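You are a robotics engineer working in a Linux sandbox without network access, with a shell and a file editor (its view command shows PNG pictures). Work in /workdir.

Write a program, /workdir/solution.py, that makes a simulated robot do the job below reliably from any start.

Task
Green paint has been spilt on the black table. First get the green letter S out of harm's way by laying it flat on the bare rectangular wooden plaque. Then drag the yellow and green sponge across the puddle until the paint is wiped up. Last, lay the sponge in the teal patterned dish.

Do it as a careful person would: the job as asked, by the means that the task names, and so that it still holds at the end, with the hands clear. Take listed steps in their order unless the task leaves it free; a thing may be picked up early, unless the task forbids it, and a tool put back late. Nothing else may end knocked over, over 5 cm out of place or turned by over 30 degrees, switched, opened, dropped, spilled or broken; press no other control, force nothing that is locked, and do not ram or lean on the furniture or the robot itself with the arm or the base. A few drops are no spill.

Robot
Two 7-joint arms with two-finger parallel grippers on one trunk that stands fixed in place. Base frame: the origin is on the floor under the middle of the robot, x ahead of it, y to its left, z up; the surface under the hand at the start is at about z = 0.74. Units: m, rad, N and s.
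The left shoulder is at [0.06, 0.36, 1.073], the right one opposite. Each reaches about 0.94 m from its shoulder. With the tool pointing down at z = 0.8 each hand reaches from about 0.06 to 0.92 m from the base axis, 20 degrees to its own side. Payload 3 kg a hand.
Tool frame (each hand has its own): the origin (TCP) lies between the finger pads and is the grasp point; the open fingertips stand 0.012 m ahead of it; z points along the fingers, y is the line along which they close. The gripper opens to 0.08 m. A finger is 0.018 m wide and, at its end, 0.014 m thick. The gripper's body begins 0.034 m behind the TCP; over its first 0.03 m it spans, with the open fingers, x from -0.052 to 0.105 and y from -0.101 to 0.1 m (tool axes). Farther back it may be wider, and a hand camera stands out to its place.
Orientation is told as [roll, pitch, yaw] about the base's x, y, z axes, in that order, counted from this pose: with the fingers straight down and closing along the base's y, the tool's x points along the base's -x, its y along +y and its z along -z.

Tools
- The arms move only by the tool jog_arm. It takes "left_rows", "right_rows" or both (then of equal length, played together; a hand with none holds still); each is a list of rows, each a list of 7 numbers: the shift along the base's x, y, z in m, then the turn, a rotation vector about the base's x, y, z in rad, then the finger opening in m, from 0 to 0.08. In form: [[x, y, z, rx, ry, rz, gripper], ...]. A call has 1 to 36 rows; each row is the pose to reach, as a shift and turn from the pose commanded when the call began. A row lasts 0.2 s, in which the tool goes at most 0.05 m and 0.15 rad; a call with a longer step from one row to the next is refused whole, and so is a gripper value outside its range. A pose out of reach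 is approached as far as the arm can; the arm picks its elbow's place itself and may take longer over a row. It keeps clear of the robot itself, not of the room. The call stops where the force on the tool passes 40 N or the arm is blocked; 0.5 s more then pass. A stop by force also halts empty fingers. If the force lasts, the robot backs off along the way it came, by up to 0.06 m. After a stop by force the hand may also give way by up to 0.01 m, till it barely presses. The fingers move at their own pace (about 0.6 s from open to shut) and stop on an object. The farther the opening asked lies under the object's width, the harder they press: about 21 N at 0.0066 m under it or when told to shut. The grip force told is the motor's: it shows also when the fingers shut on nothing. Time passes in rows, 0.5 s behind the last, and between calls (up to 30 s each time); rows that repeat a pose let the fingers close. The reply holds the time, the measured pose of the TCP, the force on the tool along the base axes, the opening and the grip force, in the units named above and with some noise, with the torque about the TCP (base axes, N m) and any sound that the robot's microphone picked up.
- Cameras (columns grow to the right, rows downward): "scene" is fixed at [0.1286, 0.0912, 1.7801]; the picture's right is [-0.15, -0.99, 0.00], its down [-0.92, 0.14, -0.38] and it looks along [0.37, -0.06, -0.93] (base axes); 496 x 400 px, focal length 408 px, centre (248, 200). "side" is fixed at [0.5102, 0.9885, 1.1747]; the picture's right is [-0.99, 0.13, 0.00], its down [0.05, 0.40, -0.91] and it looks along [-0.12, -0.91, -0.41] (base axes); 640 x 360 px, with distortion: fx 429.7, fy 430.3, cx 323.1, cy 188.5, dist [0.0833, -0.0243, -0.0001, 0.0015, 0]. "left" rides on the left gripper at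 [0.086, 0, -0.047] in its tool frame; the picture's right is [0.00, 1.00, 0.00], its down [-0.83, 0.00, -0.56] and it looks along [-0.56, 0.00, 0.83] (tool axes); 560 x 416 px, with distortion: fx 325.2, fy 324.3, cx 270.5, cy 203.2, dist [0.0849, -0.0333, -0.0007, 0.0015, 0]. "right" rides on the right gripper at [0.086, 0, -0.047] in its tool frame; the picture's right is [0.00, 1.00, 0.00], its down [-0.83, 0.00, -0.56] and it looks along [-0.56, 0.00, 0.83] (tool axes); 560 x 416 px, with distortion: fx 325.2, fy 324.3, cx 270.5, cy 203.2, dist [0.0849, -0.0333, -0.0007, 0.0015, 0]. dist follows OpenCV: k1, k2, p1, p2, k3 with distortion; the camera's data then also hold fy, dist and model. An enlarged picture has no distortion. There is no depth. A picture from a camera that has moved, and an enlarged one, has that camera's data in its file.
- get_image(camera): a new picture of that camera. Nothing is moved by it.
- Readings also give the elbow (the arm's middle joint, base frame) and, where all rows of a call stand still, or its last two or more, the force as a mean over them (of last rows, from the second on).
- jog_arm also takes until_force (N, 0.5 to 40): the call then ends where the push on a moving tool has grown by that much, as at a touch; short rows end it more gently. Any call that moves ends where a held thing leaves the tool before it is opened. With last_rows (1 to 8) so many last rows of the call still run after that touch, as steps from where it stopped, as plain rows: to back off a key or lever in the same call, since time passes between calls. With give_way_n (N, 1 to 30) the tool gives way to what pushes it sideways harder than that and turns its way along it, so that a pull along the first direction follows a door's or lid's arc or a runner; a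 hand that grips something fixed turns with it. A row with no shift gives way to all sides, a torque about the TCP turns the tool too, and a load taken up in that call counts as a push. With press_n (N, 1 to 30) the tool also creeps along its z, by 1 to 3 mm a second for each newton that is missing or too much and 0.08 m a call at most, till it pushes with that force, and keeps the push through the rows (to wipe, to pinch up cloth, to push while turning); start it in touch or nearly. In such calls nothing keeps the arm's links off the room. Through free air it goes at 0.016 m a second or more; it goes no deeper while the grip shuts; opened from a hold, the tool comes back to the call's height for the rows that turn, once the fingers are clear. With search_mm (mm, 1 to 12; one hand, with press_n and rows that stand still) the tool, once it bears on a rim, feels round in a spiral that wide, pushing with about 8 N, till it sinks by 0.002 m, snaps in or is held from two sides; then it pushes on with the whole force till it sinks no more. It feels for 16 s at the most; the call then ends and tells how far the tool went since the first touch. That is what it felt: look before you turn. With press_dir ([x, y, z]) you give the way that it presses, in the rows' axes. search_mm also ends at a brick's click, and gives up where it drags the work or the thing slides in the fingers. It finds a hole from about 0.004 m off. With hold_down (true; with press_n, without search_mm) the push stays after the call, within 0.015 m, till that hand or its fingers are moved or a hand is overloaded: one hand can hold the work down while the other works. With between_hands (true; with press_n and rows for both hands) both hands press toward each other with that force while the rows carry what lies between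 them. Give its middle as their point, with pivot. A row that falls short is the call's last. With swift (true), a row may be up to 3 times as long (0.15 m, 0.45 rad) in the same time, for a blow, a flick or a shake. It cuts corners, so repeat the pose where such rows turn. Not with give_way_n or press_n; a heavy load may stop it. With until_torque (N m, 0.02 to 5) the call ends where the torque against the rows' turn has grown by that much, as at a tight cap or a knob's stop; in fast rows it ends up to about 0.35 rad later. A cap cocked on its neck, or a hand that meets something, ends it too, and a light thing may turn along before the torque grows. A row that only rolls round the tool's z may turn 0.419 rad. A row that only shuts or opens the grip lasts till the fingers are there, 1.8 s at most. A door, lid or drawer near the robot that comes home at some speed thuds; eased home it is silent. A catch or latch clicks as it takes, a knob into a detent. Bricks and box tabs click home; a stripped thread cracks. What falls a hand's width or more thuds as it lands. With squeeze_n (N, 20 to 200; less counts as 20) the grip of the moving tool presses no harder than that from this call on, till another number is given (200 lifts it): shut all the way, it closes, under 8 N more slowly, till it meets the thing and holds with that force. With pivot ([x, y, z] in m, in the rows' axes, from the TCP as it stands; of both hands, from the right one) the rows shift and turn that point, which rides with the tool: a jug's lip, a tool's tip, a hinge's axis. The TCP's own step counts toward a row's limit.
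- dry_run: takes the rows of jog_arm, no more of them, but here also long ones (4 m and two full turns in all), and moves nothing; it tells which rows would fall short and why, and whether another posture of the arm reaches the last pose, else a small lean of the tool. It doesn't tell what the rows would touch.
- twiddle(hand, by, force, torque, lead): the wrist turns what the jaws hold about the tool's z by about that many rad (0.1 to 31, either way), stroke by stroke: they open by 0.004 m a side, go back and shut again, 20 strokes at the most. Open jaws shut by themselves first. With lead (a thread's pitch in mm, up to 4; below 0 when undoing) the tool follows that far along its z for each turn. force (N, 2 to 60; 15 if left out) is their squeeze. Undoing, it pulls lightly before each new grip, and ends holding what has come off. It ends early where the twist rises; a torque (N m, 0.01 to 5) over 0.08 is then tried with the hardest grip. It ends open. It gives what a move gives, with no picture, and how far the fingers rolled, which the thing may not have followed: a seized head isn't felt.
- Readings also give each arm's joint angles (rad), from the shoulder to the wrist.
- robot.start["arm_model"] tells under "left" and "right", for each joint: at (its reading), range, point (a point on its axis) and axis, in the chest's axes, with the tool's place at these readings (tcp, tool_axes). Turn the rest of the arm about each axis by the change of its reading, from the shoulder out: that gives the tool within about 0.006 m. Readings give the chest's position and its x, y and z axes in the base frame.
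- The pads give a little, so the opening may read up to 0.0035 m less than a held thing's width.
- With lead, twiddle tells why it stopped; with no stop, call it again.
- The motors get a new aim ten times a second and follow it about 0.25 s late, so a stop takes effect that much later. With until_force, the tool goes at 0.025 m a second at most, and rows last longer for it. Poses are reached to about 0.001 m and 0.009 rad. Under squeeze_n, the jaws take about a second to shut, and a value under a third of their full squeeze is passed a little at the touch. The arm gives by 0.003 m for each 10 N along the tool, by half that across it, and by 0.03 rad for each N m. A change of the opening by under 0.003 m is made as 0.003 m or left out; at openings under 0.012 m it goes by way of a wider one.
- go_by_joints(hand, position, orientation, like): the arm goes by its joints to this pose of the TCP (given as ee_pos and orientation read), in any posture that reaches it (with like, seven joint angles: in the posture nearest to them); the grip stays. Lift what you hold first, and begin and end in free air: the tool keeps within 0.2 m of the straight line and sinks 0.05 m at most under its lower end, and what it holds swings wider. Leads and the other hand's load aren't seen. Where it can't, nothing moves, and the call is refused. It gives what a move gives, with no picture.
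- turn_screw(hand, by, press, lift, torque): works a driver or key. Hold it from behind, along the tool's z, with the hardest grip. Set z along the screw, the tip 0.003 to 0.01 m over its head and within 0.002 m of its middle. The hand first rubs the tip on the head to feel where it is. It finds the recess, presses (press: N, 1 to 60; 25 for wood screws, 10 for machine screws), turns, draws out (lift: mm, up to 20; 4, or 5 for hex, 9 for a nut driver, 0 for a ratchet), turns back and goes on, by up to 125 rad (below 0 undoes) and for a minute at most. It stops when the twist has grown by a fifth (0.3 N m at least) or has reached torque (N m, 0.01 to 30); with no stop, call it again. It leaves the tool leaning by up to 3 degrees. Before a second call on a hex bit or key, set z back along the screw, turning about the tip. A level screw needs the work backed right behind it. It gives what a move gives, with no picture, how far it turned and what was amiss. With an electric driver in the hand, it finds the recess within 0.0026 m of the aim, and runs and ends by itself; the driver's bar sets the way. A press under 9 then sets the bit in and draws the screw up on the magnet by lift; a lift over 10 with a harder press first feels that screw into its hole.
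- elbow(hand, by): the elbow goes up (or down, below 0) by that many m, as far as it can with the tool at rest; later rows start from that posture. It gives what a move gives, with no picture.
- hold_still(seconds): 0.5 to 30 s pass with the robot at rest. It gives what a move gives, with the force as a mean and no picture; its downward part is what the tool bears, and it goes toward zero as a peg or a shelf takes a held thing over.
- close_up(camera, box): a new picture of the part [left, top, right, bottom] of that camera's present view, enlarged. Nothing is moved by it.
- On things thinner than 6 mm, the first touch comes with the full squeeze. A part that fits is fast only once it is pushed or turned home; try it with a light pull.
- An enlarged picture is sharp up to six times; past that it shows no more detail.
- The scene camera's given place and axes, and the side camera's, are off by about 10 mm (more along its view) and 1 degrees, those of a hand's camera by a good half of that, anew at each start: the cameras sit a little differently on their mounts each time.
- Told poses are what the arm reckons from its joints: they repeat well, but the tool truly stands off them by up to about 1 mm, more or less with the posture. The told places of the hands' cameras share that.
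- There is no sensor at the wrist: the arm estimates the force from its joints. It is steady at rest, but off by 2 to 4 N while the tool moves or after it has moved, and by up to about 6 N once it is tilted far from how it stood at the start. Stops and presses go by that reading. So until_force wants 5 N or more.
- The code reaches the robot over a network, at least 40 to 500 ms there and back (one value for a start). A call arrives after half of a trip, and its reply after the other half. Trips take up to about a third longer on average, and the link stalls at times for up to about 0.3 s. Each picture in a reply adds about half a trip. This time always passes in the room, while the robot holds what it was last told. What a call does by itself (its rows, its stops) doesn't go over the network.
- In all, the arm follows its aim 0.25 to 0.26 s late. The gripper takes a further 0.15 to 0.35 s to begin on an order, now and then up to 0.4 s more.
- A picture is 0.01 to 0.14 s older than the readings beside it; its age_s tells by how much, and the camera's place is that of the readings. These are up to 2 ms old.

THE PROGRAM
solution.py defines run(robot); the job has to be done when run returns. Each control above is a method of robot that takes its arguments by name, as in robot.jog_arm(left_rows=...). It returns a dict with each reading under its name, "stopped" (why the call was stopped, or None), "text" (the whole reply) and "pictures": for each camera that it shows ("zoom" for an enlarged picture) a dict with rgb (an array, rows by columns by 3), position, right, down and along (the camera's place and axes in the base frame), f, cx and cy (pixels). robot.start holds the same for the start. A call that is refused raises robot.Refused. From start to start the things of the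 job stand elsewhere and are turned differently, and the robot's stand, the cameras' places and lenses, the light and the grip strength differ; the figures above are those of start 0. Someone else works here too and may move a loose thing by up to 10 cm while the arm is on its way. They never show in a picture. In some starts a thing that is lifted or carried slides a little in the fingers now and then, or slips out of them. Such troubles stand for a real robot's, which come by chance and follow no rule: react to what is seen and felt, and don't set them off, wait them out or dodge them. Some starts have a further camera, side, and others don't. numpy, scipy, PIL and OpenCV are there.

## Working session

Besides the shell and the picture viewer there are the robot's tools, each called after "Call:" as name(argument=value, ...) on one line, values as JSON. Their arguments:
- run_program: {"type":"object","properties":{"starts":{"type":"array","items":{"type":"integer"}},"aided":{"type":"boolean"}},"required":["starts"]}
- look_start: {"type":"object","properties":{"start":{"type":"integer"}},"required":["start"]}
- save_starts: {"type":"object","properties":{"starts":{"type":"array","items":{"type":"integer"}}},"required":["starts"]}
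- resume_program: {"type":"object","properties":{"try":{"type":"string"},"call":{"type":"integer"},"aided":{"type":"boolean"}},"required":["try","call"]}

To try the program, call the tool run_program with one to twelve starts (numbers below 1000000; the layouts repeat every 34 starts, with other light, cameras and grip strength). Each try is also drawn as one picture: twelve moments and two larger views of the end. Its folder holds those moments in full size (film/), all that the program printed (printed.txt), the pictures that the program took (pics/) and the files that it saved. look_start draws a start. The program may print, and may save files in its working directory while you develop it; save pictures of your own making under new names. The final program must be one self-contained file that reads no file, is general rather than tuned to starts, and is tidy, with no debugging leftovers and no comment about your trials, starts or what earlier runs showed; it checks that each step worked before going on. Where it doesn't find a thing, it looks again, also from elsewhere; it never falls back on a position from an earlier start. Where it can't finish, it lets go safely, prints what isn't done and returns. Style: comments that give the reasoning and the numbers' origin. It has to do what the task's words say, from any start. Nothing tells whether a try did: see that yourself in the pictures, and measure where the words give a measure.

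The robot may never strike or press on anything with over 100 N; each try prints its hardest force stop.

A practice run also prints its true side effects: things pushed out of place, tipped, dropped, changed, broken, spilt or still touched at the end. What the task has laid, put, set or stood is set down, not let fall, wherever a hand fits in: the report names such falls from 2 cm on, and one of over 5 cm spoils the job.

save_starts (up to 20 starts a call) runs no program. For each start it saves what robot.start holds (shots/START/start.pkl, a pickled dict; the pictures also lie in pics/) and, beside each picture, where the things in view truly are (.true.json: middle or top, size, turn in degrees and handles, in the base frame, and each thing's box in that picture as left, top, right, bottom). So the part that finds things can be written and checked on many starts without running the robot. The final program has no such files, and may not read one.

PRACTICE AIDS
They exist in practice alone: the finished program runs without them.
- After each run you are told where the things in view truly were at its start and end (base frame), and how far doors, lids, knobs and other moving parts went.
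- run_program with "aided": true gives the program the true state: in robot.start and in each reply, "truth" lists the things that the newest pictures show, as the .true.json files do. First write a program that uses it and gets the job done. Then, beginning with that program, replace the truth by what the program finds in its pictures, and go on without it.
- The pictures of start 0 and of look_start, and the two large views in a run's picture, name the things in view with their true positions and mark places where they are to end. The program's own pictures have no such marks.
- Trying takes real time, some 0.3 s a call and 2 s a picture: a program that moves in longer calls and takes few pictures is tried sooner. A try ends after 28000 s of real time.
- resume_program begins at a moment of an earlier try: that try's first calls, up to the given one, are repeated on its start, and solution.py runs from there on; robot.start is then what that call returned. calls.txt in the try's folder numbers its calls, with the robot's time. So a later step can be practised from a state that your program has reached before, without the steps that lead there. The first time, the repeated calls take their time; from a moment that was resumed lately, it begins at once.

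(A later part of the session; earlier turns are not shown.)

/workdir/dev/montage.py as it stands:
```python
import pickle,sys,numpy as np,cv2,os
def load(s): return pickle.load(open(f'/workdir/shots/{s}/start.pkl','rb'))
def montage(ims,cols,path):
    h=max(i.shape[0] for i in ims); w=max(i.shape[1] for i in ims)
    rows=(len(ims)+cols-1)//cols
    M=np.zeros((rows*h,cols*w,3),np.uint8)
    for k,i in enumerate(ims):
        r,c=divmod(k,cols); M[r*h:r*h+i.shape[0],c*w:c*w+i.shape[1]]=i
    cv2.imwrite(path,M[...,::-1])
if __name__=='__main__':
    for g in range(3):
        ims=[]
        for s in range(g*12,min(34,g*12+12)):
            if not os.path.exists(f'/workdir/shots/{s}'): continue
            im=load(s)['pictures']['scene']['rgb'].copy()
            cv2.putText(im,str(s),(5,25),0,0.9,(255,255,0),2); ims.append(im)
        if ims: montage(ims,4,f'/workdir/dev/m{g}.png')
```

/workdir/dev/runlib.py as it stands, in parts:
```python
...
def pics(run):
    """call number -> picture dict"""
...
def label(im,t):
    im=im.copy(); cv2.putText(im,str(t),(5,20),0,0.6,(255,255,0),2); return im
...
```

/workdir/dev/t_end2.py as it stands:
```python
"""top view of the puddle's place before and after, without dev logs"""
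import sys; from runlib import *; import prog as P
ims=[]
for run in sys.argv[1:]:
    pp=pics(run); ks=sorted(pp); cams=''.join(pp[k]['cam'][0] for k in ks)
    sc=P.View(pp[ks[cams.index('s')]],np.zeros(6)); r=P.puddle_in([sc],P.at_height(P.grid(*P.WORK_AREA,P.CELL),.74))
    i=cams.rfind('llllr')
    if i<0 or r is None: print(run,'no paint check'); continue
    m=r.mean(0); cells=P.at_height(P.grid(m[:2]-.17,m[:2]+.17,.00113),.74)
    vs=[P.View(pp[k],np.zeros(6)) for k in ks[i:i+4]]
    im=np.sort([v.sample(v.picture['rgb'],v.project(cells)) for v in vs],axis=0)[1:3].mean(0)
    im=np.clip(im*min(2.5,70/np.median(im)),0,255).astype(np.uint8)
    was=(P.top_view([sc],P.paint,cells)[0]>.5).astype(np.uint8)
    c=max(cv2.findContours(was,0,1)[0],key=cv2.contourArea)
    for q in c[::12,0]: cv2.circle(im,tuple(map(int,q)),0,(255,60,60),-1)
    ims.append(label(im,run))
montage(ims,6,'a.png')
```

Call:
run_program(starts=[228,229,230,231,232,233,234,235,236,237,238,239], aided=false)

```text
start 228: the program ran to its end; ended at 369 s after 149 calls; force stops 0; side effects: none; picture: runs/030_start228/film.png
truly, at the start (base frame, m): daisy letter middle [0.688, 0.074, 0.758], turned -90.0 degrees; bare plaque middle [0.457, 0.423, 0.749], turned -90.0 degrees; sponge middle [0.454, -0.108, 0.756]; patterned dish top [0.484, -0.351, 0.745], turned 10.0 degrees; stencilled serif letter middle [0.563, 0.206, 0.755], turned -90.0 degrees; filler crumb middle [0.519, 0.252, 0.741], turned -90.0 degrees; mosaic letter middle [0.668, 0.372, 0.755], turned -90.0 degrees; tub lid middle [0.754, 0.21, 0.789], turned -144.0 degrees; filler tub middle [0.754, 0.21, 0.765], turned -144.0 degrees; flowered mug middle [0.761, -0.095, 0.791], turned -154.0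 degrees; patterned dish middle [0.484, -0.351, 0.75], turned 10.0 degrees; stencilled tee letter middle [0.665, 0.499, 0.755], turned -90.0 degrees; filler crumb middle [0.662, -0.032, 0.741], turned -39.0 degrees; painted crate middle [0.93, -0.339, 0.829], turned -150.0 degrees; jar lid middle [0.878, 0.132, 0.805], turned -97.0 degrees; jar lid middle [0.917, 0.384, 0.819], turned -155.0 degrees
truly, at the end (base frame, m): daisy letter middle [0.456, 0.423, 0.776], turned 2.0 degrees; bare plaque middle [0.457, 0.423, 0.749], turned -90.0 degrees; sponge middle [0.482, -0.349, 0.761]; patterned dish top [0.484, -0.351, 0.745], turned 10.0 degrees; stencilled tee letter middle [0.665, 0.499, 0.755], turned -90.0 degrees; patterned dish middle [0.484, -0.351, 0.75], turned 10.0 degrees; mosaic letter middle [0.668, 0.372, 0.755], turned -90.0 degrees
truly, parts that move: phone cover turns from 0 (shut) to 175 (open) degrees: -0 at the start, -0 to -0 on the way, -0 at the end
Done.

start 229: the program ran to its end; ended at 394 s after 159 calls; force stops 0; side effects: none; picture: runs/030_start229/film.png
truly, at the start (base frame, m): daisy letter middle [0.71, 0.058, 0.758], turned -83.0 degrees; bare plaque middle [0.506, 0.451, 0.749], turned 172.0 degrees; sponge middle [0.533, -0.079, 0.756]; patterned dish top [0.54, -0.392, 0.745], turned 104.0 degrees; filler crumb middle [0.569, 0.252, 0.741], turned -90.0 degrees; patterned dish middle [0.54, -0.392, 0.75], turned 104.0 degrees; stencilled serif letter middle [0.613, 0.206, 0.755], turned -90.0 degrees; mosaic letter middle [0.718, 0.372, 0.755], turned -90.0 degrees; flowered mug middle [0.811, -0.095, 0.791], turned -154.0 degrees; tub lid middle [0.804, 0.21, 0.789], turned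 -144.0 degrees; stencilled tee letter middle [0.715, 0.499, 0.755], turned -90.0 degrees; filler crumb middle [0.712, -0.032, 0.741], turned -39.0 degrees; filler tub middle [0.804, 0.21, 0.765], turned -144.0 degrees
truly, at the end (base frame, m): daisy letter middle [0.506, 0.452, 0.776], turned -97.0 degrees; bare plaque middle [0.506, 0.451, 0.749], turned 172.0 degrees; sponge middle [0.54, -0.392, 0.761]; patterned dish top [0.54, -0.392, 0.745], turned 104.0 degrees; filler crumb middle [0.636, 0.589, 0.741], turned 14.0 degrees; patterned dish middle [0.54, -0.392, 0.75], turned 104.0 degrees; stencilled tee letter middle [0.715, 0.499, 0.755], turned -90.0 degrees
truly, parts that move: phone cover turns from 0 (shut) to 175 (open) degrees: -0 at the start, -0 to -0 on the way, -0 at the end
Done.

start 230: the program ran to its end; ended at 466 s after 177 calls; force stops 0; side effects: none; picture: runs/030_start230/film.png
truly, at the start (base frame, m): daisy letter middle [0.638, -0.026, 0.758], turned -90.0 degrees; bare plaque middle [0.417, 0.318, 0.749], turned 173.0 degrees; sponge middle [0.41, -0.167, 0.756]; patterned dish top [0.453, -0.456, 0.745], turned -113.0 degrees; stencilled serif letter middle [0.513, 0.106, 0.755], turned -90.0 degrees; tub lid middle [0.704, 0.11, 0.789], turned -144.0 degrees; filler crumb middle [0.469, 0.152, 0.741], turned -90.0 degrees; filler tub middle [0.704, 0.11, 0.765], turned -144.0 degrees; mosaic letter middle [0.618, 0.272, 0.755], turned -90.0 degrees; patterned dish middle [0.453, -0.456, 0.75], turned -113.0 degrees; jar lid middle [0.828, 0.032, 0.805], turned -97.0 degrees; filler crumb middle [0.612, -0.132, 0.741], turned -39.0 degrees; mint paint jar middle [0.828, 0.032, 0.775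], turned -97.0 degrees; flowered mug middle [0.711, -0.195, 0.791], turned -154.0 degrees; stencilled tee letter middle [0.615, 0.399, 0.755], turned -90.0 degrees; jar lid middle [0.867, 0.284, 0.819], turned -155.0 degrees
truly, at the end (base frame, m): daisy letter middle [0.416, 0.32, 0.776], turned -93.0 degrees; bare plaque middle [0.417, 0.318, 0.749], turned 173.0 degrees; sponge middle [0.461, -0.434, 0.761]; patterned dish top [0.453, -0.456, 0.745], turned -113.0 degrees; patterned dish middle [0.453, -0.456, 0.75], turned -113.0 degrees; stencilled tee letter middle [0.615, 0.399, 0.755], turned -90.0 degrees
truly, parts that move: phone cover turns from 0 (shut) to 175 (open) degrees: -0 at the start, -0 to -0 on the way, -0 at the end
the letter S has moved
Done.

start 231: the program ran to its end; ended at 354 s after 149 calls; force stops 0; side effects: none; picture: runs/030_start231/film.png
truly, at the start (base frame, m): daisy letter middle [0.688, -0.026, 0.758], turned -90.0 degrees; bare plaque middle [0.497, 0.304, 0.749], turned -110.0 degrees; sponge middle [0.513, -0.164, 0.756]; patterned dish top [0.452, -0.498, 0.745], turned 102.0 degrees; stencilled serif letter middle [0.563, 0.106, 0.755], turned -90.0 degrees; mosaic letter middle [0.668, 0.272, 0.755], turned -90.0 degrees; tub lid middle [0.754, 0.11, 0.789], turned -144.0 degrees; filler tub middle [0.754, 0.11, 0.765], turned -144.0 degrees; stencilled tee letter middle [0.665, 0.399, 0.755], turned -90.0 degrees; flowered mug middle [0.761, -0.195, 0.791], turned -154.0 degrees; filler crumb middle [0.662, -0.132, 0.741], turned -39.0 degrees; patterned dish middle [0.452, -0.498, 0.75], turned 102.0 degrees; jar lid middle [0.878, 0.032, 0.805], turned -97.0 degrees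; jar lid middle [0.917, 0.284, 0.819], turned -155.0 degrees; mint paint jar middle [0.878, 0.032, 0.775], turned -97.0 degrees; sage paint jar middle [0.917, 0.284, 0.782], turned -155.0 degrees
truly, at the end (base frame, m): daisy letter middle [0.496, 0.304, 0.776], turned -19.0 degrees; bare plaque middle [0.497, 0.304, 0.749], turned -110.0 degrees; sponge middle [0.453, -0.499, 0.761]; patterned dish top [0.452, -0.498, 0.745], turned 102.0 degrees; patterned dish middle [0.452, -0.498, 0.75], turned 102.0 degrees; stencilled tee letter middle [0.665, 0.399, 0.755], turned -90.0 degrees
truly, parts that move: phone cover turns from 0 (shut) to 175 (open) degrees: -0 at the start, -0 to -0 on the way, -0 at the end
Done.

start 232: the program ran to its end; ended at 445 s after 176 calls; force stops 0; side effects: none; picture: runs/030_start232/film.png
truly, at the start (base frame, m): daisy letter middle [0.738, 0.024, 0.758], turned -90.0 degrees; bare plaque middle [0.516, 0.408, 0.749], turned -87.0 degrees; sponge middle [0.503, -0.152, 0.756]; patterned dish top [0.525, -0.384, 0.745], turned 125.0 degrees; stencilled serif letter middle [0.613, 0.156, 0.755], turned -90.0 degrees; filler crumb middle [0.569, 0.202, 0.741], turned -90.0 degrees; mosaic letter middle [0.718, 0.322, 0.755], turned -90.0 degrees; tub lid middle [0.804, 0.16, 0.789], turned -144.0 degrees; patterned dish middle [0.525, -0.384, 0.75], turned 125.0 degrees; filler tub middle [0.804, 0.16, 0.765], turned -144.0 degrees; stencilled tee letter middle [0.715, 0.449, 0.755], turned -90.0 degrees; filler crumb middle [0.712, -0.082, 0.741], turned -39.0 degrees; flowered mug middle [0.811, -0.145, 0.791], turned -154.0 degrees; jar lid middle [0.928, 0.082, 0.805], turned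 -97.0 degrees; mint paint jar middle [0.928, 0.082, 0.775], turned -97.0 degrees; jar lid middle [0.967, 0.334, 0.819], turned -155.0 degrees
truly, at the end (base frame, m): daisy letter middle [0.516, 0.407, 0.776], turned 4.0 degrees; bare plaque middle [0.516, 0.408, 0.749], turned -87.0 degrees; sponge middle [0.525, -0.383, 0.761]; patterned dish top [0.525, -0.384, 0.745], turned 125.0 degrees; filler crumb middle [0.636, 0.539, 0.741], turned 14.0 degrees; patterned dish middle [0.525, -0.384, 0.75], turned 125.0 degrees; stencilled tee letter middle [0.715, 0.449, 0.755], turned -90.0 degrees
truly, parts that move: phone cover turns from 0 (shut) to 175 (open) degrees: -0 at the start, -0 to -0 on the way, -0 at the end
the letter S has moved
Done.

start 233: the program ran to its end; ended at 503 s after 205 calls; force stops 0; side effects: none; picture: runs/030_start233/film.png
truly, at the start (base frame, m): daisy letter middle [0.738, 0.024, 0.758], turned -90.0 degrees; bare plaque middle [0.536, 0.393, 0.749], turned -2.0 degrees; sponge middle [0.497, -0.146, 0.756]; patterned dish top [0.556, -0.384, 0.745], turned 114.0 degrees; stencilled serif letter middle [0.613, 0.156, 0.755], turned -90.0 degrees; tub lid middle [0.804, 0.16, 0.789], turned -144.0 degrees; filler tub middle [0.804, 0.16, 0.765], turned -144.0 degrees; mosaic letter middle [0.718, 0.322, 0.755], turned -90.0 degrees; patterned dish middle [0.556, -0.384, 0.75], turned 114.0 degrees; jar lid middle [0.928, 0.082, 0.805], turned -97.0 degrees; flowered mug middle [0.811, -0.145, 0.791], turned -154.0 degrees; stencilled tee letter middle [0.715, 0.449, 0.755], turned -90.0 degrees; filler crumb middle [0.712, -0.082, 0.741], turned -39.0 degrees; mint paint jar middle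 [0.928, 0.082, 0.775], turned -97.0 degrees; jar lid middle [0.967, 0.334, 0.819], turned -155.0 degrees; sage paint jar middle [0.967, 0.334, 0.782], turned -155.0 degrees
truly, at the end (base frame, m): daisy letter middle [0.535, 0.394, 0.776], turned -91.0 degrees; bare plaque middle [0.536, 0.393, 0.749], turned -2.0 degrees; sponge middle [0.55, -0.372, 0.761]; patterned dish top [0.556, -0.384, 0.745], turned 114.0 degrees; filler crumb middle [0.636, 0.539, 0.741], turned 14.0 degrees; patterned dish middle [0.556, -0.384, 0.75], turned 114.0 degrees; stencilled tee letter middle [0.715, 0.449, 0.755], turned -90.0 degrees
truly, parts that move: phone cover turns from 0 (shut) to 175 (open) degrees: -0 at the start, -0 to -0 on the way, -0 at the end
the letter S has moved
Done.

start 234: the program ran to its end; ended at 535 s after 206 calls; force stops 0; side effects: none; picture: runs/030_start234/film.png
truly, at the start (base frame, m): daisy letter middle [0.688, -0.026, 0.758], turned -90.0 degrees; bare plaque middle [0.515, 0.298, 0.749], turned -86.0 degrees; sponge middle [0.511, -0.18, 0.756]; patterned dish top [0.47, -0.415, 0.745], turned 78.0 degrees; mosaic letter middle [0.668, 0.272, 0.755], turned -90.0 degrees; stencilled serif letter middle [0.563, 0.106, 0.755], turned -90.0 degrees; tub lid middle [0.754, 0.11, 0.789], turned -144.0 degrees; patterned dish middle [0.47, -0.415, 0.75], turned 78.0 degrees; stencilled tee letter middle [0.665, 0.399, 0.755], turned -90.0 degrees; filler tub middle [0.754, 0.11, 0.765], turned -144.0 degrees; flowered mug middle [0.761, -0.195, 0.791], turned -154.0 degrees; filler crumb middle [0.662, -0.132, 0.741], turned -39.0 degrees; jar lid middle [0.917, 0.284, 0.819], turned -155.0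 degrees; sage paint jar middle [0.917, 0.284, 0.782], turned -155.0 degrees; jar lid middle [0.878, 0.032, 0.805], turned -97.0 degrees; mint paint jar middle [0.878, 0.032, 0.775], turned -97.0 degrees
truly, at the end (base frame, m): daisy letter middle [0.514, 0.297, 0.776], turned 5.0 degrees; bare plaque middle [0.515, 0.298, 0.749], turned -86.0 degrees; sponge middle [0.471, -0.416, 0.761]; patterned dish top [0.47, -0.415, 0.745], turned 78.0 degrees; patterned dish middle [0.47, -0.415, 0.75], turned 78.0 degrees; stencilled tee letter middle [0.665, 0.399, 0.755], turned -90.0 degrees
truly, parts that move: phone cover turns from 0 (shut) to 175 (open) degrees: -0 at the start, -0 to -0 on the way, -0 at the end
the letter S has moved
Done.

start 235: the program ran to its end; ended at 409 s after 149 calls; force stops 0; side effects: none; picture: runs/030_start235/film.png
truly, at the start (base frame, m): daisy letter middle [0.657, 0.015, 0.758], turned -86.0 degrees; bare plaque middle [0.449, 0.364, 0.749], turned -101.0 degrees; sponge middle [0.515, -0.183, 0.756]; patterned dish top [0.489, -0.386, 0.745], turned 149.0 degrees; stencilled serif letter middle [0.563, 0.156, 0.755], turned -90.0 degrees; tub lid middle [0.754, 0.16, 0.789], turned -144.0 degrees; mosaic letter middle [0.668, 0.322, 0.755], turned -90.0 degrees; patterned dish middle [0.489, -0.386, 0.75], turned 149.0 degrees; filler tub middle [0.754, 0.16, 0.765], turned -144.0 degrees; flowered mug middle [0.761, -0.145, 0.791], turned -154.0 degrees; filler crumb middle [0.662, -0.082, 0.741], turned -39.0 degrees; jar lid middle [0.878, 0.082, 0.805], turned -97.0 degrees; stencilled tee letter middle [0.665, 0.449, 0.755], turned -90.0 degrees; mint paint jar middle [0.878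, 0.082, 0.775], turned -97.0 degrees; jar lid middle [0.917, 0.334, 0.819], turned -155.0 degrees; sage paint jar middle [0.917, 0.334, 0.782], turned -155.0 degrees
truly, at the end (base frame, m): daisy letter middle [0.448, 0.363, 0.776], turned -11.0 degrees; bare plaque middle [0.449, 0.364, 0.749], turned -101.0 degrees; sponge middle [0.488, -0.387, 0.761]; patterned dish top [0.489, -0.386, 0.745], turned 149.0 degrees; patterned dish middle [0.489, -0.386, 0.75], turned 149.0 degrees; stencilled tee letter middle [0.665, 0.449, 0.755], turned -90.0 degrees
truly, parts that move: phone cover turns from 0 (shut) to 175 (open) degrees: -0 at the start, -0 to -0 on the way, -0 at the end
Done.

start 236: the program ran to its end; ended at 621 s after 266 calls; force stops 0; side effects: none; picture: runs/030_start236/film.png
truly, at the start (base frame, m): daisy letter middle [0.688, 0.024, 0.758], turned -90.0 degrees; bare plaque middle [0.458, 0.423, 0.749], turned -96.0 degrees; sponge middle [0.537, -0.09, 0.756]; patterned dish top [0.48, -0.304, 0.745], turned 17.0 degrees; flowered mug middle [0.761, -0.145, 0.791], turned -154.0 degrees; tub lid middle [0.754, 0.16, 0.789], turned -144.0 degrees; mosaic letter middle [0.668, 0.322, 0.755], turned -90.0 degrees; filler tub middle [0.754, 0.16, 0.765], turned -144.0 degrees; stencilled serif letter middle [0.563, 0.156, 0.755], turned -90.0 degrees; filler crumb middle [0.662, -0.082, 0.741], turned -39.0 degrees; patterned dish middle [0.48, -0.304, 0.75], turned 17.0 degrees; jar lid middle [0.878, 0.082, 0.805], turned -97.0 degrees; jar lid middle [0.917, 0.334, 0.819], turned -155.0 degrees; stencilled tee letter middle [0.665, 0.449, 0.755], turned -90.0 degrees; mint paint jar middle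 [0.878, 0.082, 0.775], turned -97.0 degrees; sage paint jar middle [0.917, 0.334, 0.782], turned -155.0 degrees
truly, at the end (base frame, m): daisy letter middle [0.456, 0.424, 0.776], turned -5.0 degrees; bare plaque middle [0.458, 0.423, 0.749], turned -96.0 degrees; sponge middle [0.479, -0.303, 0.761]; patterned dish top [0.48, -0.304, 0.745], turned 17.0 degrees; filler crumb middle [0.586, 0.539, 0.741], turned 14.0 degrees; stencilled tee letter middle [0.665, 0.449, 0.755], turned -90.0 degrees; patterned dish middle [0.48, -0.304, 0.75], turned 17.0 degrees
truly, parts that move: phone cover turns from 0 (shut) to 175 (open) degrees: -0 at the start, -0 to -0 on the way, -0 at the end
the letter S has moved
Not done: the paint is not all wiped up

start 237: the program ran to its end; ended at 418 s after 164 calls; force stops 0; side effects: none; picture: runs/030_start237/film.png
truly, at the start (base frame, m): daisy letter middle [0.638, 0.024, 0.758], turned -90.0 degrees; bare plaque middle [0.383, 0.408, 0.749], turned -85.0 degrees; sponge middle [0.411, -0.137, 0.756]; patterned dish top [0.41, -0.347, 0.745], turned 71.0 degrees; mosaic letter middle [0.618, 0.322, 0.755], turned -90.0 degrees; flowered mug middle [0.711, -0.145, 0.791], turned -154.0 degrees; tub lid middle [0.704, 0.16, 0.789], turned -144.0 degrees; stencilled serif letter middle [0.513, 0.156, 0.755], turned -90.0 degrees; filler tub middle [0.704, 0.16, 0.765], turned -144.0 degrees; stencilled tee letter middle [0.615, 0.449, 0.755], turned -90.0 degrees; filler crumb middle [0.612, -0.082, 0.741], turned -39.0 degrees; jar lid middle [0.867, 0.334, 0.819], turned -155.0 degrees; patterned dish middle [0.41, -0.347, 0.75], turned 71.0 degrees; sage paint jar middle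 [0.867, 0.334, 0.782], turned -155.0 degrees; jar lid middle [0.828, 0.082, 0.805], turned -97.0 degrees; painted crate middle [0.88, -0.389, 0.829], turned -150.0 degrees
truly, at the end (base frame, m): daisy letter middle [0.382, 0.407, 0.776], turned 5.0 degrees; bare plaque middle [0.383, 0.408, 0.749], turned -85.0 degrees; sponge middle [0.409, -0.347, 0.761]; patterned dish top [0.41, -0.347, 0.745], turned 71.0 degrees; filler crumb middle [0.536, 0.539, 0.741], turned 14.0 degrees; stencilled tee letter middle [0.615, 0.449, 0.755], turned -90.0 degrees; patterned dish middle [0.41, -0.347, 0.75], turned 71.0 degrees; mosaic letter middle [0.618, 0.322, 0.755], turned -90.0 degrees
truly, parts that move: phone cover turns from 0 (shut) to 175 (open) degrees: -0 at the start, -0 to -0 on the way, -0 at the end
Done.

start 238: the program ran to its end; ended at 441 s after 181 calls; force stops 0; side effects: none; picture: runs/030_start238/film.png
truly, at the start (base frame, m): daisy letter middle [0.688, 0.074, 0.758], turned -90.0 degrees; bare plaque middle [0.458, 0.456, 0.749], turned 49.0 degrees; sponge middle [0.438, -0.03, 0.756]; patterned dish top [0.472, -0.286, 0.745], turned -56.0 degrees; mosaic letter middle [0.668, 0.372, 0.755], turned -90.0 degrees; filler crumb middle [0.519, 0.252, 0.741], turned -90.0 degrees; stencilled serif letter middle [0.563, 0.206, 0.755], turned -90.0 degrees; flowered mug middle [0.761, -0.095, 0.791], turned -154.0 degrees; tub lid middle [0.754, 0.21, 0.789], turned -144.0 degrees; stencilled tee letter middle [0.665, 0.499, 0.755], turned -90.0 degrees; filler crumb middle [0.662, -0.032, 0.741], turned -39.0 degrees; filler tub middle [0.754, 0.21, 0.765], turned -144.0 degrees; patterned dish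 middle [0.472, -0.286, 0.75], turned -56.0 degrees; filler crumb middle [0.586, 0.589, 0.741], turned 14.0 degrees; jar lid middle [0.917, 0.384, 0.819], turned -155.0 degrees; jar lid middle [0.878, 0.132, 0.805], turned -97.0 degrees
truly, at the end (base frame, m): daisy letter middle [0.456, 0.456, 0.776], turned -40.0 degrees; bare plaque middle [0.458, 0.456, 0.749], turned 49.0 degrees; sponge middle [0.472, -0.286, 0.761]; patterned dish top [0.472, -0.286, 0.745], turned -56.0 degrees; filler crumb middle [0.586, 0.589, 0.741], turned 14.0 degrees; stencilled tee letter middle [0.665, 0.499, 0.755], turned -90.0 degrees; mosaic letter middle [0.668, 0.372, 0.755], turned -90.0 degrees; patterned dish middle [0.472, -0.286, 0.75], turned -56.0 degrees
truly, parts that move: phone cover turns from 0 (shut) to 175 (open) degrees: -0 at the start, -0 to -0 on the way, -0 at the end
the letter S slipped out of the fingers
Done.

start 239: the program ran to its end; ended at 445 s after 176 calls; force stops 0; side effects: none; picture: runs/030_start239/film.png
truly, at the start (base frame, m): daisy letter middle [0.688, 0.024, 0.758], turned -90.0 degrees; bare plaque middle [0.494, 0.396, 0.749], turned 71.0 degrees; sponge middle [0.489, -0.09, 0.756]; patterned dish top [0.514, -0.388, 0.745], turned 85.0 degrees; stencilled serif letter middle [0.563, 0.156, 0.755], turned -90.0 degrees; mosaic letter middle [0.668, 0.322, 0.755], turned -90.0 degrees; filler crumb middle [0.519, 0.202, 0.741], turned -90.0 degrees; tub lid middle [0.754, 0.16, 0.789], turned -144.0 degrees; patterned dish middle [0.514, -0.388, 0.75], turned 85.0 degrees; filler tub middle [0.754, 0.16, 0.765], turned -144.0 degrees; flowered mug middle [0.761, -0.145, 0.791], turned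 -154.0 degrees; stencilled tee letter middle [0.665, 0.449, 0.755], turned -90.0 degrees; filler crumb middle [0.662, -0.082, 0.741], turned -39.0 degrees; jar lid middle [0.917, 0.334, 0.819], turned -155.0 degrees; jar lid middle [0.878, 0.082, 0.805], turned -97.0 degrees; mint paint jar middle [0.878, 0.082, 0.775], turned -97.0 degrees
truly, at the end (base frame, m): daisy letter middle [0.493, 0.397, 0.776], turned -18.0 degrees; bare plaque middle [0.494, 0.396, 0.749], turned 71.0 degrees; sponge middle [0.517, -0.347, 0.761]; patterned dish top [0.514, -0.388, 0.745], turned 85.0 degrees; filler crumb middle [0.586, 0.539, 0.741], turned 14.0 degrees; patterned dish middle [0.514, -0.388, 0.75], turned 85.0 degrees; stencilled tee letter middle [0.665, 0.449, 0.755], turned -90.0 degrees
truly, parts that move: phone cover turns from 0 (shut) to 175 (open) degrees: -0 at the start, -0 to -0 on the way, -0 at the end
the letter S has moved
Done.
```

Call:
run_program(starts=[240,241,242,243,244,245,246,247,248,249,250,251], aided=false)

```text
start 240: the program ran to its end; ended at 401 s after 177 calls; force stops 0; side effects: none; picture: runs/031_start240/film.png
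truly, at the start (base frame, m): daisy letter middle [0.72, 0.062, 0.758], turned -83.0 degrees; bare plaque middle [0.468, 0.409, 0.749], turned -121.0 degrees; sponge middle [0.458, -0.111, 0.756]; patterned dish top [0.483, -0.348, 0.745], turned 16.0 degrees; stencilled serif letter middle [0.563, 0.206, 0.755], turned -90.0 degrees; tub lid middle [0.754, 0.21, 0.789], turned -144.0 degrees; filler crumb middle [0.519, 0.252, 0.741], turned -90.0 degrees; filler tub middle [0.754, 0.21, 0.765], turned -144.0 degrees; mosaic letter middle [0.668, 0.372, 0.755], turned -90.0 degrees; flowered mug middle [0.761, -0.095, 0.791], turned -154.0 degrees; jar lid middle [0.878, 0.132, 0.805], turned -97.0 degrees; filler crumb middle [0.662, -0.032, 0.741], turned -39.0 degrees; patterned dish middle [0.483, -0.348, 0.75], turned 16.0 degrees; mint paint jar middle [0.878, 0.132, 0.775], turned -97.0 degrees; painted crate middle [0.93, -0.339, 0.829], turned -150.0 degrees; stencilled tee letter middle [0.665, 0.499, 0.755], turned -90.0 degrees
truly, at the end (base frame, m): daisy letter middle [0.468, 0.41, 0.776], turned -30.0 degrees; bare plaque middle [0.468, 0.409, 0.749], turned -121.0 degrees; sponge middle [0.484, -0.349, 0.761]; patterned dish top [0.483, -0.348, 0.745], turned 16.0 degrees; filler crumb middle [0.586, 0.589, 0.741], turned 14.0 degrees; stencilled tee letter middle [0.665, 0.499, 0.755], turned -90.0 degrees; patterned dish middle [0.483, -0.348, 0.75], turned 16.0 degrees; mosaic letter middle [0.668, 0.372, 0.755], turned -90.0 degrees
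truly, parts that move: phone cover turns from 0 (shut) to 175 (open) degrees: -0 at the start, -0 to -0 on the way, -0 at the end
Done.

start 241: the program ran to its end; ended at 506 s after 197 calls; force stops 0; side effects: none; picture: runs/031_start241/film.png
truly, at the start (base frame, m): daisy letter middle [0.638, 0.024, 0.758], turned -90.0 degrees; bare plaque middle [0.405, 0.422, 0.749], turned 179.0 degrees; sponge middle [0.372, -0.119, 0.756]; patterned dish top [0.4, -0.325, 0.745], turned 102.0 degrees; stencilled serif letter middle [0.513, 0.156, 0.755], turned -90.0 degrees; filler crumb middle [0.469, 0.202, 0.741], turned -90.0 degrees; mosaic letter middle [0.618, 0.322, 0.755], turned -90.0 degrees; tub lid middle [0.704, 0.16, 0.789], turned -144.0 degrees; filler tub middle [0.704, 0.16, 0.765], turned -144.0 degrees; patterned dish middle [0.4, -0.325, 0.75], turned 102.0 degrees; flowered mug middle [0.711, -0.145, 0.791], turned -154.0 degrees; filler crumb middle [0.612, -0.082, 0.741], turned -39.0 degrees; stencilled tee letter middle [0.615, 0.449, 0.755], turned -90.0 degrees; jar lid middle [0.828, 0.082, 0.805], turned -97.0 degrees; mint paint jar middle [0.828, 0.082, 0.775], turned -97.0 degrees; jar lid middle [0.867, 0.334, 0.819], turned -155.0 degrees
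truly, at the end (base frame, m): daisy letter middle [0.405, 0.424, 0.776], turned -89.0 degrees; bare plaque middle [0.405, 0.422, 0.749], turned 179.0 degrees; sponge middle [0.4, -0.324, 0.761]; patterned dish top [0.4, -0.325, 0.745], turned 102.0 degrees; filler crumb middle [0.536, 0.539, 0.741], turned 14.0 degrees; stencilled tee letter middle [0.615, 0.449, 0.755], turned -90.0 degrees; patterned dish middle [0.4, -0.325, 0.75], turned 102.0 degrees; mosaic letter middle [0.618, 0.322, 0.755], turned -90.0 degrees
truly, parts that move: phone cover turns from 0 (shut) to 175 (open) degrees: -0 at the start, -0 to -0 on the way, -0 at the end
the letter S has moved
Done.

start 242: the program ran to its end; ended at 384 s after 154 calls; force stops 0; side effects: none; picture: runs/031_start242/film.png
truly, at the start (base frame, m): daisy letter middle [0.688, 0.024, 0.758], turned -90.0 degrees; bare plaque middle [0.467, 0.421, 0.749], turned -109.0 degrees; sponge middle [0.511, -0.165, 0.756]; patterned dish top [0.471, -0.422, 0.745], turned 107.0 degrees; flowered mug middle [0.761, -0.145, 0.791], turned -154.0 degrees; filler crumb middle [0.662, -0.082, 0.741], turned -39.0 degrees; mosaic letter middle [0.668, 0.322, 0.755], turned -90.0 degrees; stencilled serif letter middle [0.563, 0.156, 0.755], turned -90.0 degrees; tub lid middle [0.754, 0.16, 0.789], turned -144.0 degrees; patterned dish middle [0.471, -0.422, 0.75], turned 107.0 degrees; filler tub middle [0.754, 0.16, 0.765], turned -144.0 degrees; painted crate middle [0.93, -0.389, 0.829], turned -150.0 degrees; stencilled tee letter middle [0.665, 0.449, 0.755], turned -90.0 degrees; jar lid middle [0.917, 0.334, 0.819], turned -155.0 degrees; filler crumb middle [0.586, 0.539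, 0.741], turned 14.0 degrees; jar lid middle [0.878, 0.082, 0.805], turned -97.0 degrees
truly, at the end (base frame, m): daisy letter middle [0.467, 0.421, 0.776], turned -18.0 degrees; bare plaque middle [0.467, 0.421, 0.749], turned -108.0 degrees; sponge middle [0.472, -0.421, 0.761]; patterned dish top [0.471, -0.422, 0.745], turned 107.0 degrees; filler crumb middle [0.586, 0.539, 0.741], turned 14.0 degrees; patterned dish middle [0.471, -0.422, 0.75], turned 107.0 degrees; stencilled tee letter middle [0.665, 0.449, 0.755], turned -90.0 degrees
truly, parts that move: phone cover turns from 0 (shut) to 175 (open) degrees: -0 at the start, -0 to -0 on the way, -0 at the end
Done.

start 243: the program ran to its end; ended at 387 s after 150 calls; force stops 0; side effects: none; picture: runs/031_start243/film.png
truly, at the start (base frame, m): daisy letter middle [0.688, 0.024, 0.758], turned -90.0 degrees; bare plaque middle [0.465, 0.34, 0.749], turned -94.0 degrees; sponge middle [0.512, -0.115, 0.756]; patterned dish top [0.445, -0.286, 0.745], turned -92.0 degrees; stencilled serif letter middle [0.563, 0.156, 0.755], turned -90.0 degrees; filler crumb middle [0.519, 0.202, 0.741], turned -90.0 degrees; patterned dish middle [0.445, -0.286, 0.75], turned -92.0 degrees; mosaic letter middle [0.668, 0.322, 0.755], turned -90.0 degrees; tub lid middle [0.754, 0.16, 0.789], turned -144.0 degrees; flowered mug middle [0.761, -0.145, 0.791], turned -154.0 degrees; filler tub middle [0.754, 0.16, 0.765], turned -144.0 degrees; filler crumb middle [0.662, -0.082, 0.741], turned -39.0 degrees; stencilled tee letter middle [0.665, 0.449, 0.755], turned -90.0 degrees; jar lid middle [0.878, 0.082, 0.805], turned -97.0 degrees; jar lid middle [0.917, 0.334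, 0.819], turned -155.0 degrees; mint paint jar middle [0.878, 0.082, 0.775], turned -97.0 degrees
truly, at the end (base frame, m): daisy letter middle [0.465, 0.338, 0.776], turned -3.0 degrees; bare plaque middle [0.465, 0.34, 0.749], turned -94.0 degrees; sponge middle [0.444, -0.286, 0.761]; patterned dish top [0.445, -0.286, 0.745], turned -92.0 degrees; stencilled tee letter middle [0.665, 0.449, 0.755], turned -90.0 degrees; patterned dish middle [0.445, -0.286, 0.75], turned -92.0 degrees
truly, parts that move: phone cover turns from 0 (shut) to 175 (open) degrees: -0 at the start, -0 to -0 on the way, -0 at the end
Done.

start 244: the program ran to its end; ended at 423 s after 154 calls; force stops 0; side effects: none; picture: runs/031_start244/film.png
truly, at the start (base frame, m): daisy letter middle [0.738, -0.026, 0.758], turned -90.0 degrees; bare plaque middle [0.519, 0.319, 0.749], turned 29.0 degrees; sponge middle [0.489, -0.134, 0.756]; patterned dish top [0.548, -0.353, 0.745], turned 78.0 degrees; patterned dish middle [0.548, -0.353, 0.75], turned 78.0 degrees; mosaic letter middle [0.718, 0.272, 0.755], turned -90.0 degrees; filler crumb middle [0.569, 0.152, 0.741], turned -90.0 degrees; stencilled serif letter middle [0.613, 0.106, 0.755], turned -90.0 degrees; tub lid middle [0.804, 0.11, 0.789], turned -144.0 degrees; stencilled tee letter middle [0.715, 0.399, 0.755], turned -90.0 degrees; flowered mug middle [0.811, -0.195, 0.791], turned -154.0 degrees; filler crumb middle [0.712, -0.132, 0.741], turned -39.0 degrees; filler tub middle [0.804, 0.11, 0.765], turned -144.0 degrees; filler crumb middle [0.636, 0.489, 0.741], turned 14.0 degrees; jar lid middle [0.967, 0.284, 0.819], turned -155.0 degrees; jar lid middle [0.928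, 0.032, 0.805], turned -97.0 degrees
truly, at the end (base frame, m): daisy letter middle [0.519, 0.319, 0.776], turned -60.0 degrees; bare plaque middle [0.519, 0.319, 0.749], turned 30.0 degrees; sponge middle [0.549, -0.354, 0.761]; patterned dish top [0.548, -0.353, 0.745], turned 78.0 degrees; patterned dish middle [0.548, -0.353, 0.75], turned 78.0 degrees
truly, parts that move: phone cover turns from 0 (shut) to 175 (open) degrees: -0 at the start, -0 to -0 on the way, -0 at the end
Done.

start 245: the program ran to its end; ended at 347 s after 149 calls; force stops 0; side effects: none; picture: runs/031_start245/film.png
truly, at the start (base frame, m): daisy letter middle [0.688, 0.024, 0.758], turned -90.0 degrees; bare plaque middle [0.447, 0.42, 0.749], turned -92.0 degrees; sponge middle [0.426, -0.094, 0.756]; patterned dish top [0.502, -0.337, 0.745], turned 98.0 degrees; patterned dish middle [0.502, -0.337, 0.75], turned 98.0 degrees; filler crumb middle [0.662, -0.082, 0.741], turned -39.0 degrees; filler crumb middle [0.519, 0.202, 0.741], turned -90.0 degrees; stencilled serif letter middle [0.563, 0.156, 0.755], turned -90.0 degrees; flowered mug middle [0.761, -0.145, 0.791], turned -154.0 degrees; mosaic letter middle [0.668, 0.322, 0.755], turned -90.0 degrees; tub lid middle [0.754, 0.16, 0.789], turned -144.0 degrees; filler tub middle [0.754, 0.16, 0.765], turned -144.0 degrees; stencilled tee letter middle [0.665, 0.449, 0.755], turned -90.0 degrees
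truly, at the end (base frame, m): daisy letter middle [0.446, 0.419, 0.776], turned -2.0 degrees; bare plaque middle [0.447, 0.42, 0.749], turned -92.0 degrees; sponge middle [0.502, -0.338, 0.761]; patterned dish top [0.502, -0.337, 0.745], turned 98.0 degrees; filler crumb middle [0.586, 0.539, 0.741], turned 14.0 degrees; stencilled tee letter middle [0.665, 0.449, 0.755], turned -90.0 degrees; patterned dish middle [0.502, -0.337, 0.75], turned 98.0 degrees
truly, parts that move: phone cover turns from 0 (shut) to 175 (open) degrees: -0 at the start, -0 to -0 on the way, -0 at the end
Done.

start 246: the program ran to its end; ended at 552 s after 218 calls; force stops 0; side effects: none; picture: runs/031_start246/film.png
truly, at the start (base frame, m): daisy letter middle [0.638, 0.024, 0.758], turned -90.0 degrees; bare plaque middle [0.44, 0.37, 0.749], turned -90.0 degrees; sponge middle [0.429, -0.142, 0.756]; patterned dish top [0.459, -0.39, 0.745], turned -67.0 degrees; flowered mug middle [0.711, -0.145, 0.791], turned -154.0 degrees; mosaic letter middle [0.618, 0.322, 0.755], turned -90.0 degrees; stencilled serif letter middle [0.513, 0.156, 0.755], turned -90.0 degrees; tub lid middle [0.704, 0.16, 0.789], turned -144.0 degrees; filler crumb middle [0.612, -0.082, 0.741], turned -39.0 degrees; patterned dish middle [0.459, -0.39, 0.75], turned -67.0 degrees; filler tub middle [0.704, 0.16, 0.765], turned -144.0 degrees; stencilled tee letter middle [0.615, 0.449, 0.755], turned -90.0 degrees; jar lid middle [0.867, 0.334, 0.819], turned -155.0 degrees; jar lid middle [0.828, 0.082, 0.805], turned -97.0 degrees; painted crate middle [0.88, -0.389, 0.829], turned -150.0 degrees; mint paint jar middle [0.828, 0.082, 0.775], turned -97.0 degrees
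truly, at the end (base frame, m): daisy letter middle [0.442, 0.37, 0.776], turned -178.0 degrees; bare plaque middle [0.441, 0.37, 0.749], turned -90.0 degrees; sponge middle [0.454, -0.377, 0.761]; patterned dish top [0.459, -0.39, 0.745], turned -67.0 degrees; patterned dish middle [0.459, -0.39, 0.75], turned -67.0 degrees; stencilled tee letter middle [0.615, 0.449, 0.755], turned -90.0 degrees; mosaic letter middle [0.618, 0.322, 0.755], turned -90.0 degrees
truly, parts that move: phone cover turns from 0 (shut) to 175 (open) degrees: -0 at the start, -0 to -0 on the way, -0 at the end
the letter S has moved
the letter S slipped out of the fingers
Done.

start 247: the program ran to its end; ended at 400 s after 151 calls; force stops 0; side effects: none; picture: runs/031_start247/film.png
truly, at the start (base frame, m): daisy letter middle [0.563, 0.017, 0.758], turned -93.0 degrees; bare plaque middle [0.381, 0.34, 0.749], turned 85.0 degrees; sponge middle [0.349, -0.122, 0.756]; patterned dish top [0.398, -0.374, 0.745], turned 83.0 degrees; flowered mug middle [0.661, -0.145, 0.791], turned -154.0 degrees; tub lid middle [0.654, 0.16, 0.789], turned -144.0 degrees; stencilled serif letter middle [0.463, 0.157, 0.755], turned -90.0 degrees; filler crumb middle [0.562, -0.082, 0.741], turned -39.0 degrees; filler tub middle [0.654, 0.16, 0.765], turned -144.0 degrees; mosaic letter middle [0.568, 0.323, 0.755], turned -90.0 degrees; painted crate middle [0.83, -0.389, 0.829], turned -150.0 degrees; jar lid middle [0.778, 0.082, 0.805], turned -97.0 degrees; patterned dish middle [0.398, -0.374, 0.75], turned 83.0 degrees; mint paint jar middle [0.778, 0.082, 0.775], turned -97.0 degrees; phone cover middle [0.887, -0.064, 0.755], turned to -0.0 degrees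 (shut 0.0, open 175.0); phone middle [0.887, -0.064, 0.746], turned -21.0 degrees
truly, at the end (base frame, m): daisy letter middle [0.38, 0.339, 0.776], turned -5.0 degrees; bare plaque middle [0.381, 0.34, 0.749], turned 85.0 degrees; sponge middle [0.397, -0.372, 0.761]; patterned dish top [0.398, -0.374, 0.745], turned 83.0 degrees; stencilled tee letter middle [0.565, 0.449, 0.755], turned -90.0 degrees; patterned dish middle [0.398, -0.374, 0.75], turned 83.0 degrees; mosaic letter middle [0.568, 0.323, 0.755], turned -90.0 degrees; banding wheel head middle [0.69, 0.86, 0.792], turned to -0.0 degrees (shut 0.0, open 360.0)
truly, parts that move: phone cover turns from 0 (shut) to 175 (open) degrees: -0 at the start, -0 to -0 on the way, -0 at the end; banding wheel head turns from 0 (shut) to 360 (open) degrees: -0 at the start, -0 to -0 on the way, -0 at the end
Done.

start 248: the program ran to its end; ended at 392 s after 151 calls; force stops 0; side effects: none; picture: runs/031_start248/film.png
truly, at the start (base frame, m): daisy letter middle [0.743, 0.014, 0.758], turned -89.0 degrees; bare plaque middle [0.51, 0.339, 0.749], turned 12.0 degrees; sponge middle [0.594, -0.173, 0.756]; patterned dish top [0.561, -0.38, 0.745], turned 94.0 degrees; filler crumb middle [0.569, 0.202, 0.741], turned -90.0 degrees; stencilled serif letter middle [0.613, 0.156, 0.755], turned -90.0 degrees; mosaic letter middle [0.718, 0.322, 0.755], turned -90.0 degrees; patterned dish middle [0.561, -0.38, 0.75], turned 94.0 degrees; tub lid middle [0.804, 0.16, 0.789], turned -144.0 degrees; filler tub middle [0.804, 0.16, 0.765], turned -144.0 degrees; flowered mug middle [0.811, -0.145, 0.791], turned -154.0 degrees; filler crumb middle [0.712, -0.082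, 0.741], turned -39.0 degrees; stencilled tee letter middle [0.715, 0.449, 0.755], turned -90.0 degrees
truly, at the end (base frame, m): daisy letter middle [0.508, 0.34, 0.776], turned -78.0 degrees; bare plaque middle [0.51, 0.339, 0.749], turned 12.0 degrees; sponge middle [0.555, -0.336, 0.761]; patterned dish top [0.561, -0.38, 0.745], turned 94.0 degrees; patterned dish middle [0.561, -0.38, 0.75], turned 94.0 degrees; stencilled tee letter middle [0.715, 0.449, 0.755], turned -90.0 degrees
truly, parts that move: phone cover turns from 0 (shut) to 175 (open) degrees: -0 at the start, -0 to -0 on the way, -0 at the end
Done.

start 249: the program ran to its end; ended at 387 s after 159 calls; force stops 0; side effects: none; picture: runs/031_start249/film.png
truly, at the start (base frame, m): daisy letter middle [0.677, 0.054, 0.758], turned -77.0 degrees; bare plaque middle [0.451, 0.391, 0.749], turned -179.0 degrees; sponge middle [0.517, -0.118, 0.756]; patterned dish top [0.474, -0.271, 0.745], turned 7.0 degrees; filler crumb middle [0.519, 0.252, 0.741], turned -90.0 degrees; stencilled serif letter middle [0.563, 0.206, 0.755], turned -90.0 degrees; mosaic letter middle [0.668, 0.372, 0.755], turned -90.0 degrees; tub lid middle [0.754, 0.21, 0.789], turned -144.0 degrees; stencilled tee letter middle [0.665, 0.499, 0.755], turned -90.0 degrees; filler tub middle [0.754, 0.21, 0.765], turned -144.0 degrees; flowered mug middle [0.761, -0.095, 0.791], turned -154.0 degrees; patterned dish middle [0.474, -0.271, 0.75], turned 7.0 degrees; filler crumb middle [0.662, -0.032, 0.741], turned -39.0 degrees; painted crate middle [0.93, -0.339, 0.829], turned -150.0 degrees; jar lid middle [0.917, 0.384, 0.819], turned -155.0 degrees; jar lid middle [0.878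, 0.132, 0.805], turned -97.0 degrees
truly, at the end (base frame, m): daisy letter middle [0.451, 0.392, 0.776], turned -88.0 degrees; bare plaque middle [0.451, 0.391, 0.749], turned -179.0 degrees; sponge middle [0.474, -0.271, 0.761]; patterned dish top [0.474, -0.271, 0.745], turned 7.0 degrees; stencilled tee letter middle [0.665, 0.499, 0.755], turned -90.0 degrees; mosaic letter middle [0.668, 0.372, 0.755], turned -90.0 degrees; patterned dish middle [0.474, -0.271, 0.75], turned 7.0 degrees
truly, parts that move: phone cover turns from 0 (shut) to 175 (open) degrees: -0 at the start, -0 to -0 on the way, -0 at the end
Done.

start 250: the program ran to its end; ended at 409 s after 159 calls; force stops 0; side effects: none; picture: runs/031_start250/film.png
truly, at the start (base frame, m): daisy letter middle [0.688, -0.026, 0.758], turned -90.0 degrees; bare plaque middle [0.468, 0.339, 0.749], turned 83.0 degrees; sponge middle [0.476, -0.192, 0.756]; patterned dish top [0.487, -0.433, 0.745], turned 126.0 degrees; stencilled serif letter middle [0.563, 0.106, 0.755], turned -90.0 degrees; filler crumb middle [0.519, 0.152, 0.741], turned -90.0 degrees; tub lid middle [0.754, 0.11, 0.789], turned -144.0 degrees; mosaic letter middle [0.668, 0.272, 0.755], turned -90.0 degrees; patterned dish middle [0.487, -0.433, 0.75], turned 126.0 degrees; filler tub middle [0.754, 0.11, 0.765], turned -144.0 degrees; flowered mug middle [0.761, -0.195, 0.791], turned -154.0 degrees; filler crumb middle [0.662, -0.132, 0.741], turned -39.0 degrees; stencilled tee letter middle [0.665, 0.399, 0.755], turned -90.0 degrees; jar lid middle [0.878, 0.032, 0.805], turned -97.0 degrees; mint paint jar middle [0.878, 0.032, 0.775], turned -97.0 degrees; jar lid middle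 [0.917, 0.284, 0.819], turned -155.0 degrees
truly, at the end (base frame, m): daisy letter middle [0.466, 0.339, 0.776], turned -6.0 degrees; bare plaque middle [0.468, 0.339, 0.749], turned 83.0 degrees; sponge middle [0.495, -0.426, 0.761]; patterned dish top [0.488, -0.433, 0.745], turned 126.0 degrees; patterned dish middle [0.488, -0.433, 0.75], turned 126.0 degrees; filler crumb middle [0.586, 0.489, 0.741], turned 14.0 degrees; stencilled tee letter middle [0.665, 0.399, 0.755], turned -90.0 degrees
truly, parts that move: phone cover turns from 0 (shut) to 175 (open) degrees: -0 at the start, -0 to -0 on the way, -0 at the end
Done.

start 251: the program ran to its end; ended at 486 s after 175 calls; force stops 0; side effects: none; picture: runs/031_start251/film.png
truly, at the start (base frame, m): daisy letter middle [0.644, 0.042, 0.758], turned -89.0 degrees; bare plaque middle [0.447, 0.433, 0.749], turned 76.0 degrees; sponge middle [0.472, -0.058, 0.756]; patterned dish top [0.467, -0.334, 0.745], turned -83.0 degrees; flowered mug middle [0.711, -0.095, 0.791], turned -154.0 degrees; stencilled serif letter middle [0.513, 0.207, 0.755], turned -90.0 degrees; filler crumb middle [0.469, 0.252, 0.741], turned -90.0 degrees; filler crumb middle [0.612, -0.032, 0.741], turned -39.0 degrees; tub lid middle [0.704, 0.211, 0.789], turned -144.0 degrees; mosaic letter middle [0.618, 0.373, 0.755], turned -90.0 degrees; filler tub middle [0.704, 0.211, 0.765], turned -144.0 degrees; painted crate middle [0.88, -0.339, 0.829], turned -150.0 degrees; patterned dish middle [0.467, -0.334, 0.75], turned -83.0 degrees; jar lid middle [0.828, 0.133, 0.805], turned -97.0 degrees; phone cover middle [0.937, -0.014, 0.755], turned to -0.0 degrees (shut 0.0, open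 175.0); stencilled tee letter middle [0.615, 0.499, 0.755], turned -90.0 degrees
truly, at the end (base frame, m): daisy letter middle [0.447, 0.431, 0.776], turned -14.0 degrees; bare plaque middle [0.447, 0.433, 0.749], turned 77.0 degrees; sponge middle [0.461, -0.291, 0.761]; patterned dish top [0.467, -0.334, 0.745], turned -83.0 degrees; filler crumb middle [0.536, 0.589, 0.741], turned 14.0 degrees; stencilled tee letter middle [0.615, 0.499, 0.755], turned -90.0 degrees; patterned dish middle [0.467, -0.334, 0.75], turned -83.0 degrees; mosaic letter middle [0.618, 0.373, 0.755], turned -90.0 degrees
truly, parts that move: phone cover turns from 0 (shut) to 175 (open) degrees: -0 at the start, -0 to -0 on the way, -0 at the end
Done.
```

```bash
cd /workdir/dev && python t_end2.py $(ls ../runs | grep -E '^029|^030|^031'); python - <<'E'
from runlib import *
pp=pics('030_start236'); ks=sorted(pp); print([(k,pp[k]['cam'][0]) for k in ks])
cams=''.join(pp[k]['cam'][0] for k in ks); i=cams.rfind('llllr')
j=cams.index('r')
montage([label(pp[k]['rgb'],k) for k in ks[j-7:j-3]+ks[i:i+4]],4,'b.png')
E
```

```text
[(3, 's'), (5, 'l'), (7, 'l'), (9, 'l'), (11, 'l'), (13, 'l'), (15, 'l'), (17, 'l'), (19, 'l'), (21, 'l'), (29, 'l'), (31, 'l'), (33, 'l'), (35, 'l'), (37, 'l'), (39, 'l'), (41, 'l'), (43, 'l'), (45, 'l'), (47, 'l'), (49, 'l'), (54, 'l'), (63, 'l'), (65, 'l'), (67, 'l'), (69, 'l'), (72, 'l'), (74, 'l'), (76, 'l'), (78, 'l'), (80, 'l'), (82, 'l'), (84, 'l'), (87, 'r'), (89, 'r'), (91, 'r'), (93, 'r'), (95, 'r'), (97, 'r'), (99, 'r'), (101, 'r'), (103, 'r'), (105, 'r'), (126, 'l'), (128, 'l'), (130, 'l'), (132, 'l'), (151, 'l'), (153, 'l'), (155, 'l'), (157, 'l'), (161, 'l'), (163, 'l'), (165, 'l'), (167, 'l'), (171, 'l'), (173, 'l'), (175, 'l'), (177, 'l'), (181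, 'l'), (183, 'l'), (185, 'l'), (187, 'l'), (191, 'l'), (193, 'l'), (195, 'l'), (197, 'l'), (201, 'l'), (203, 'l'), (205, 'l'), (207, 'l'), (211, 'l'), (213, 'l'), (215, 'l'), (217, 'l'), (221, 'l'), (223, 'l'), (225, 'l'), (227, 'l'), (231, 'l'), (233, 'l'), (235, 'l'), (237, 'l'), (240, 'r'), (248, 'r'), (250, 'r'), (252, 'r'), (254, 'r'), (257, 'l'), (259, 'l'), (261, 'l'), (263, 'l')]
```

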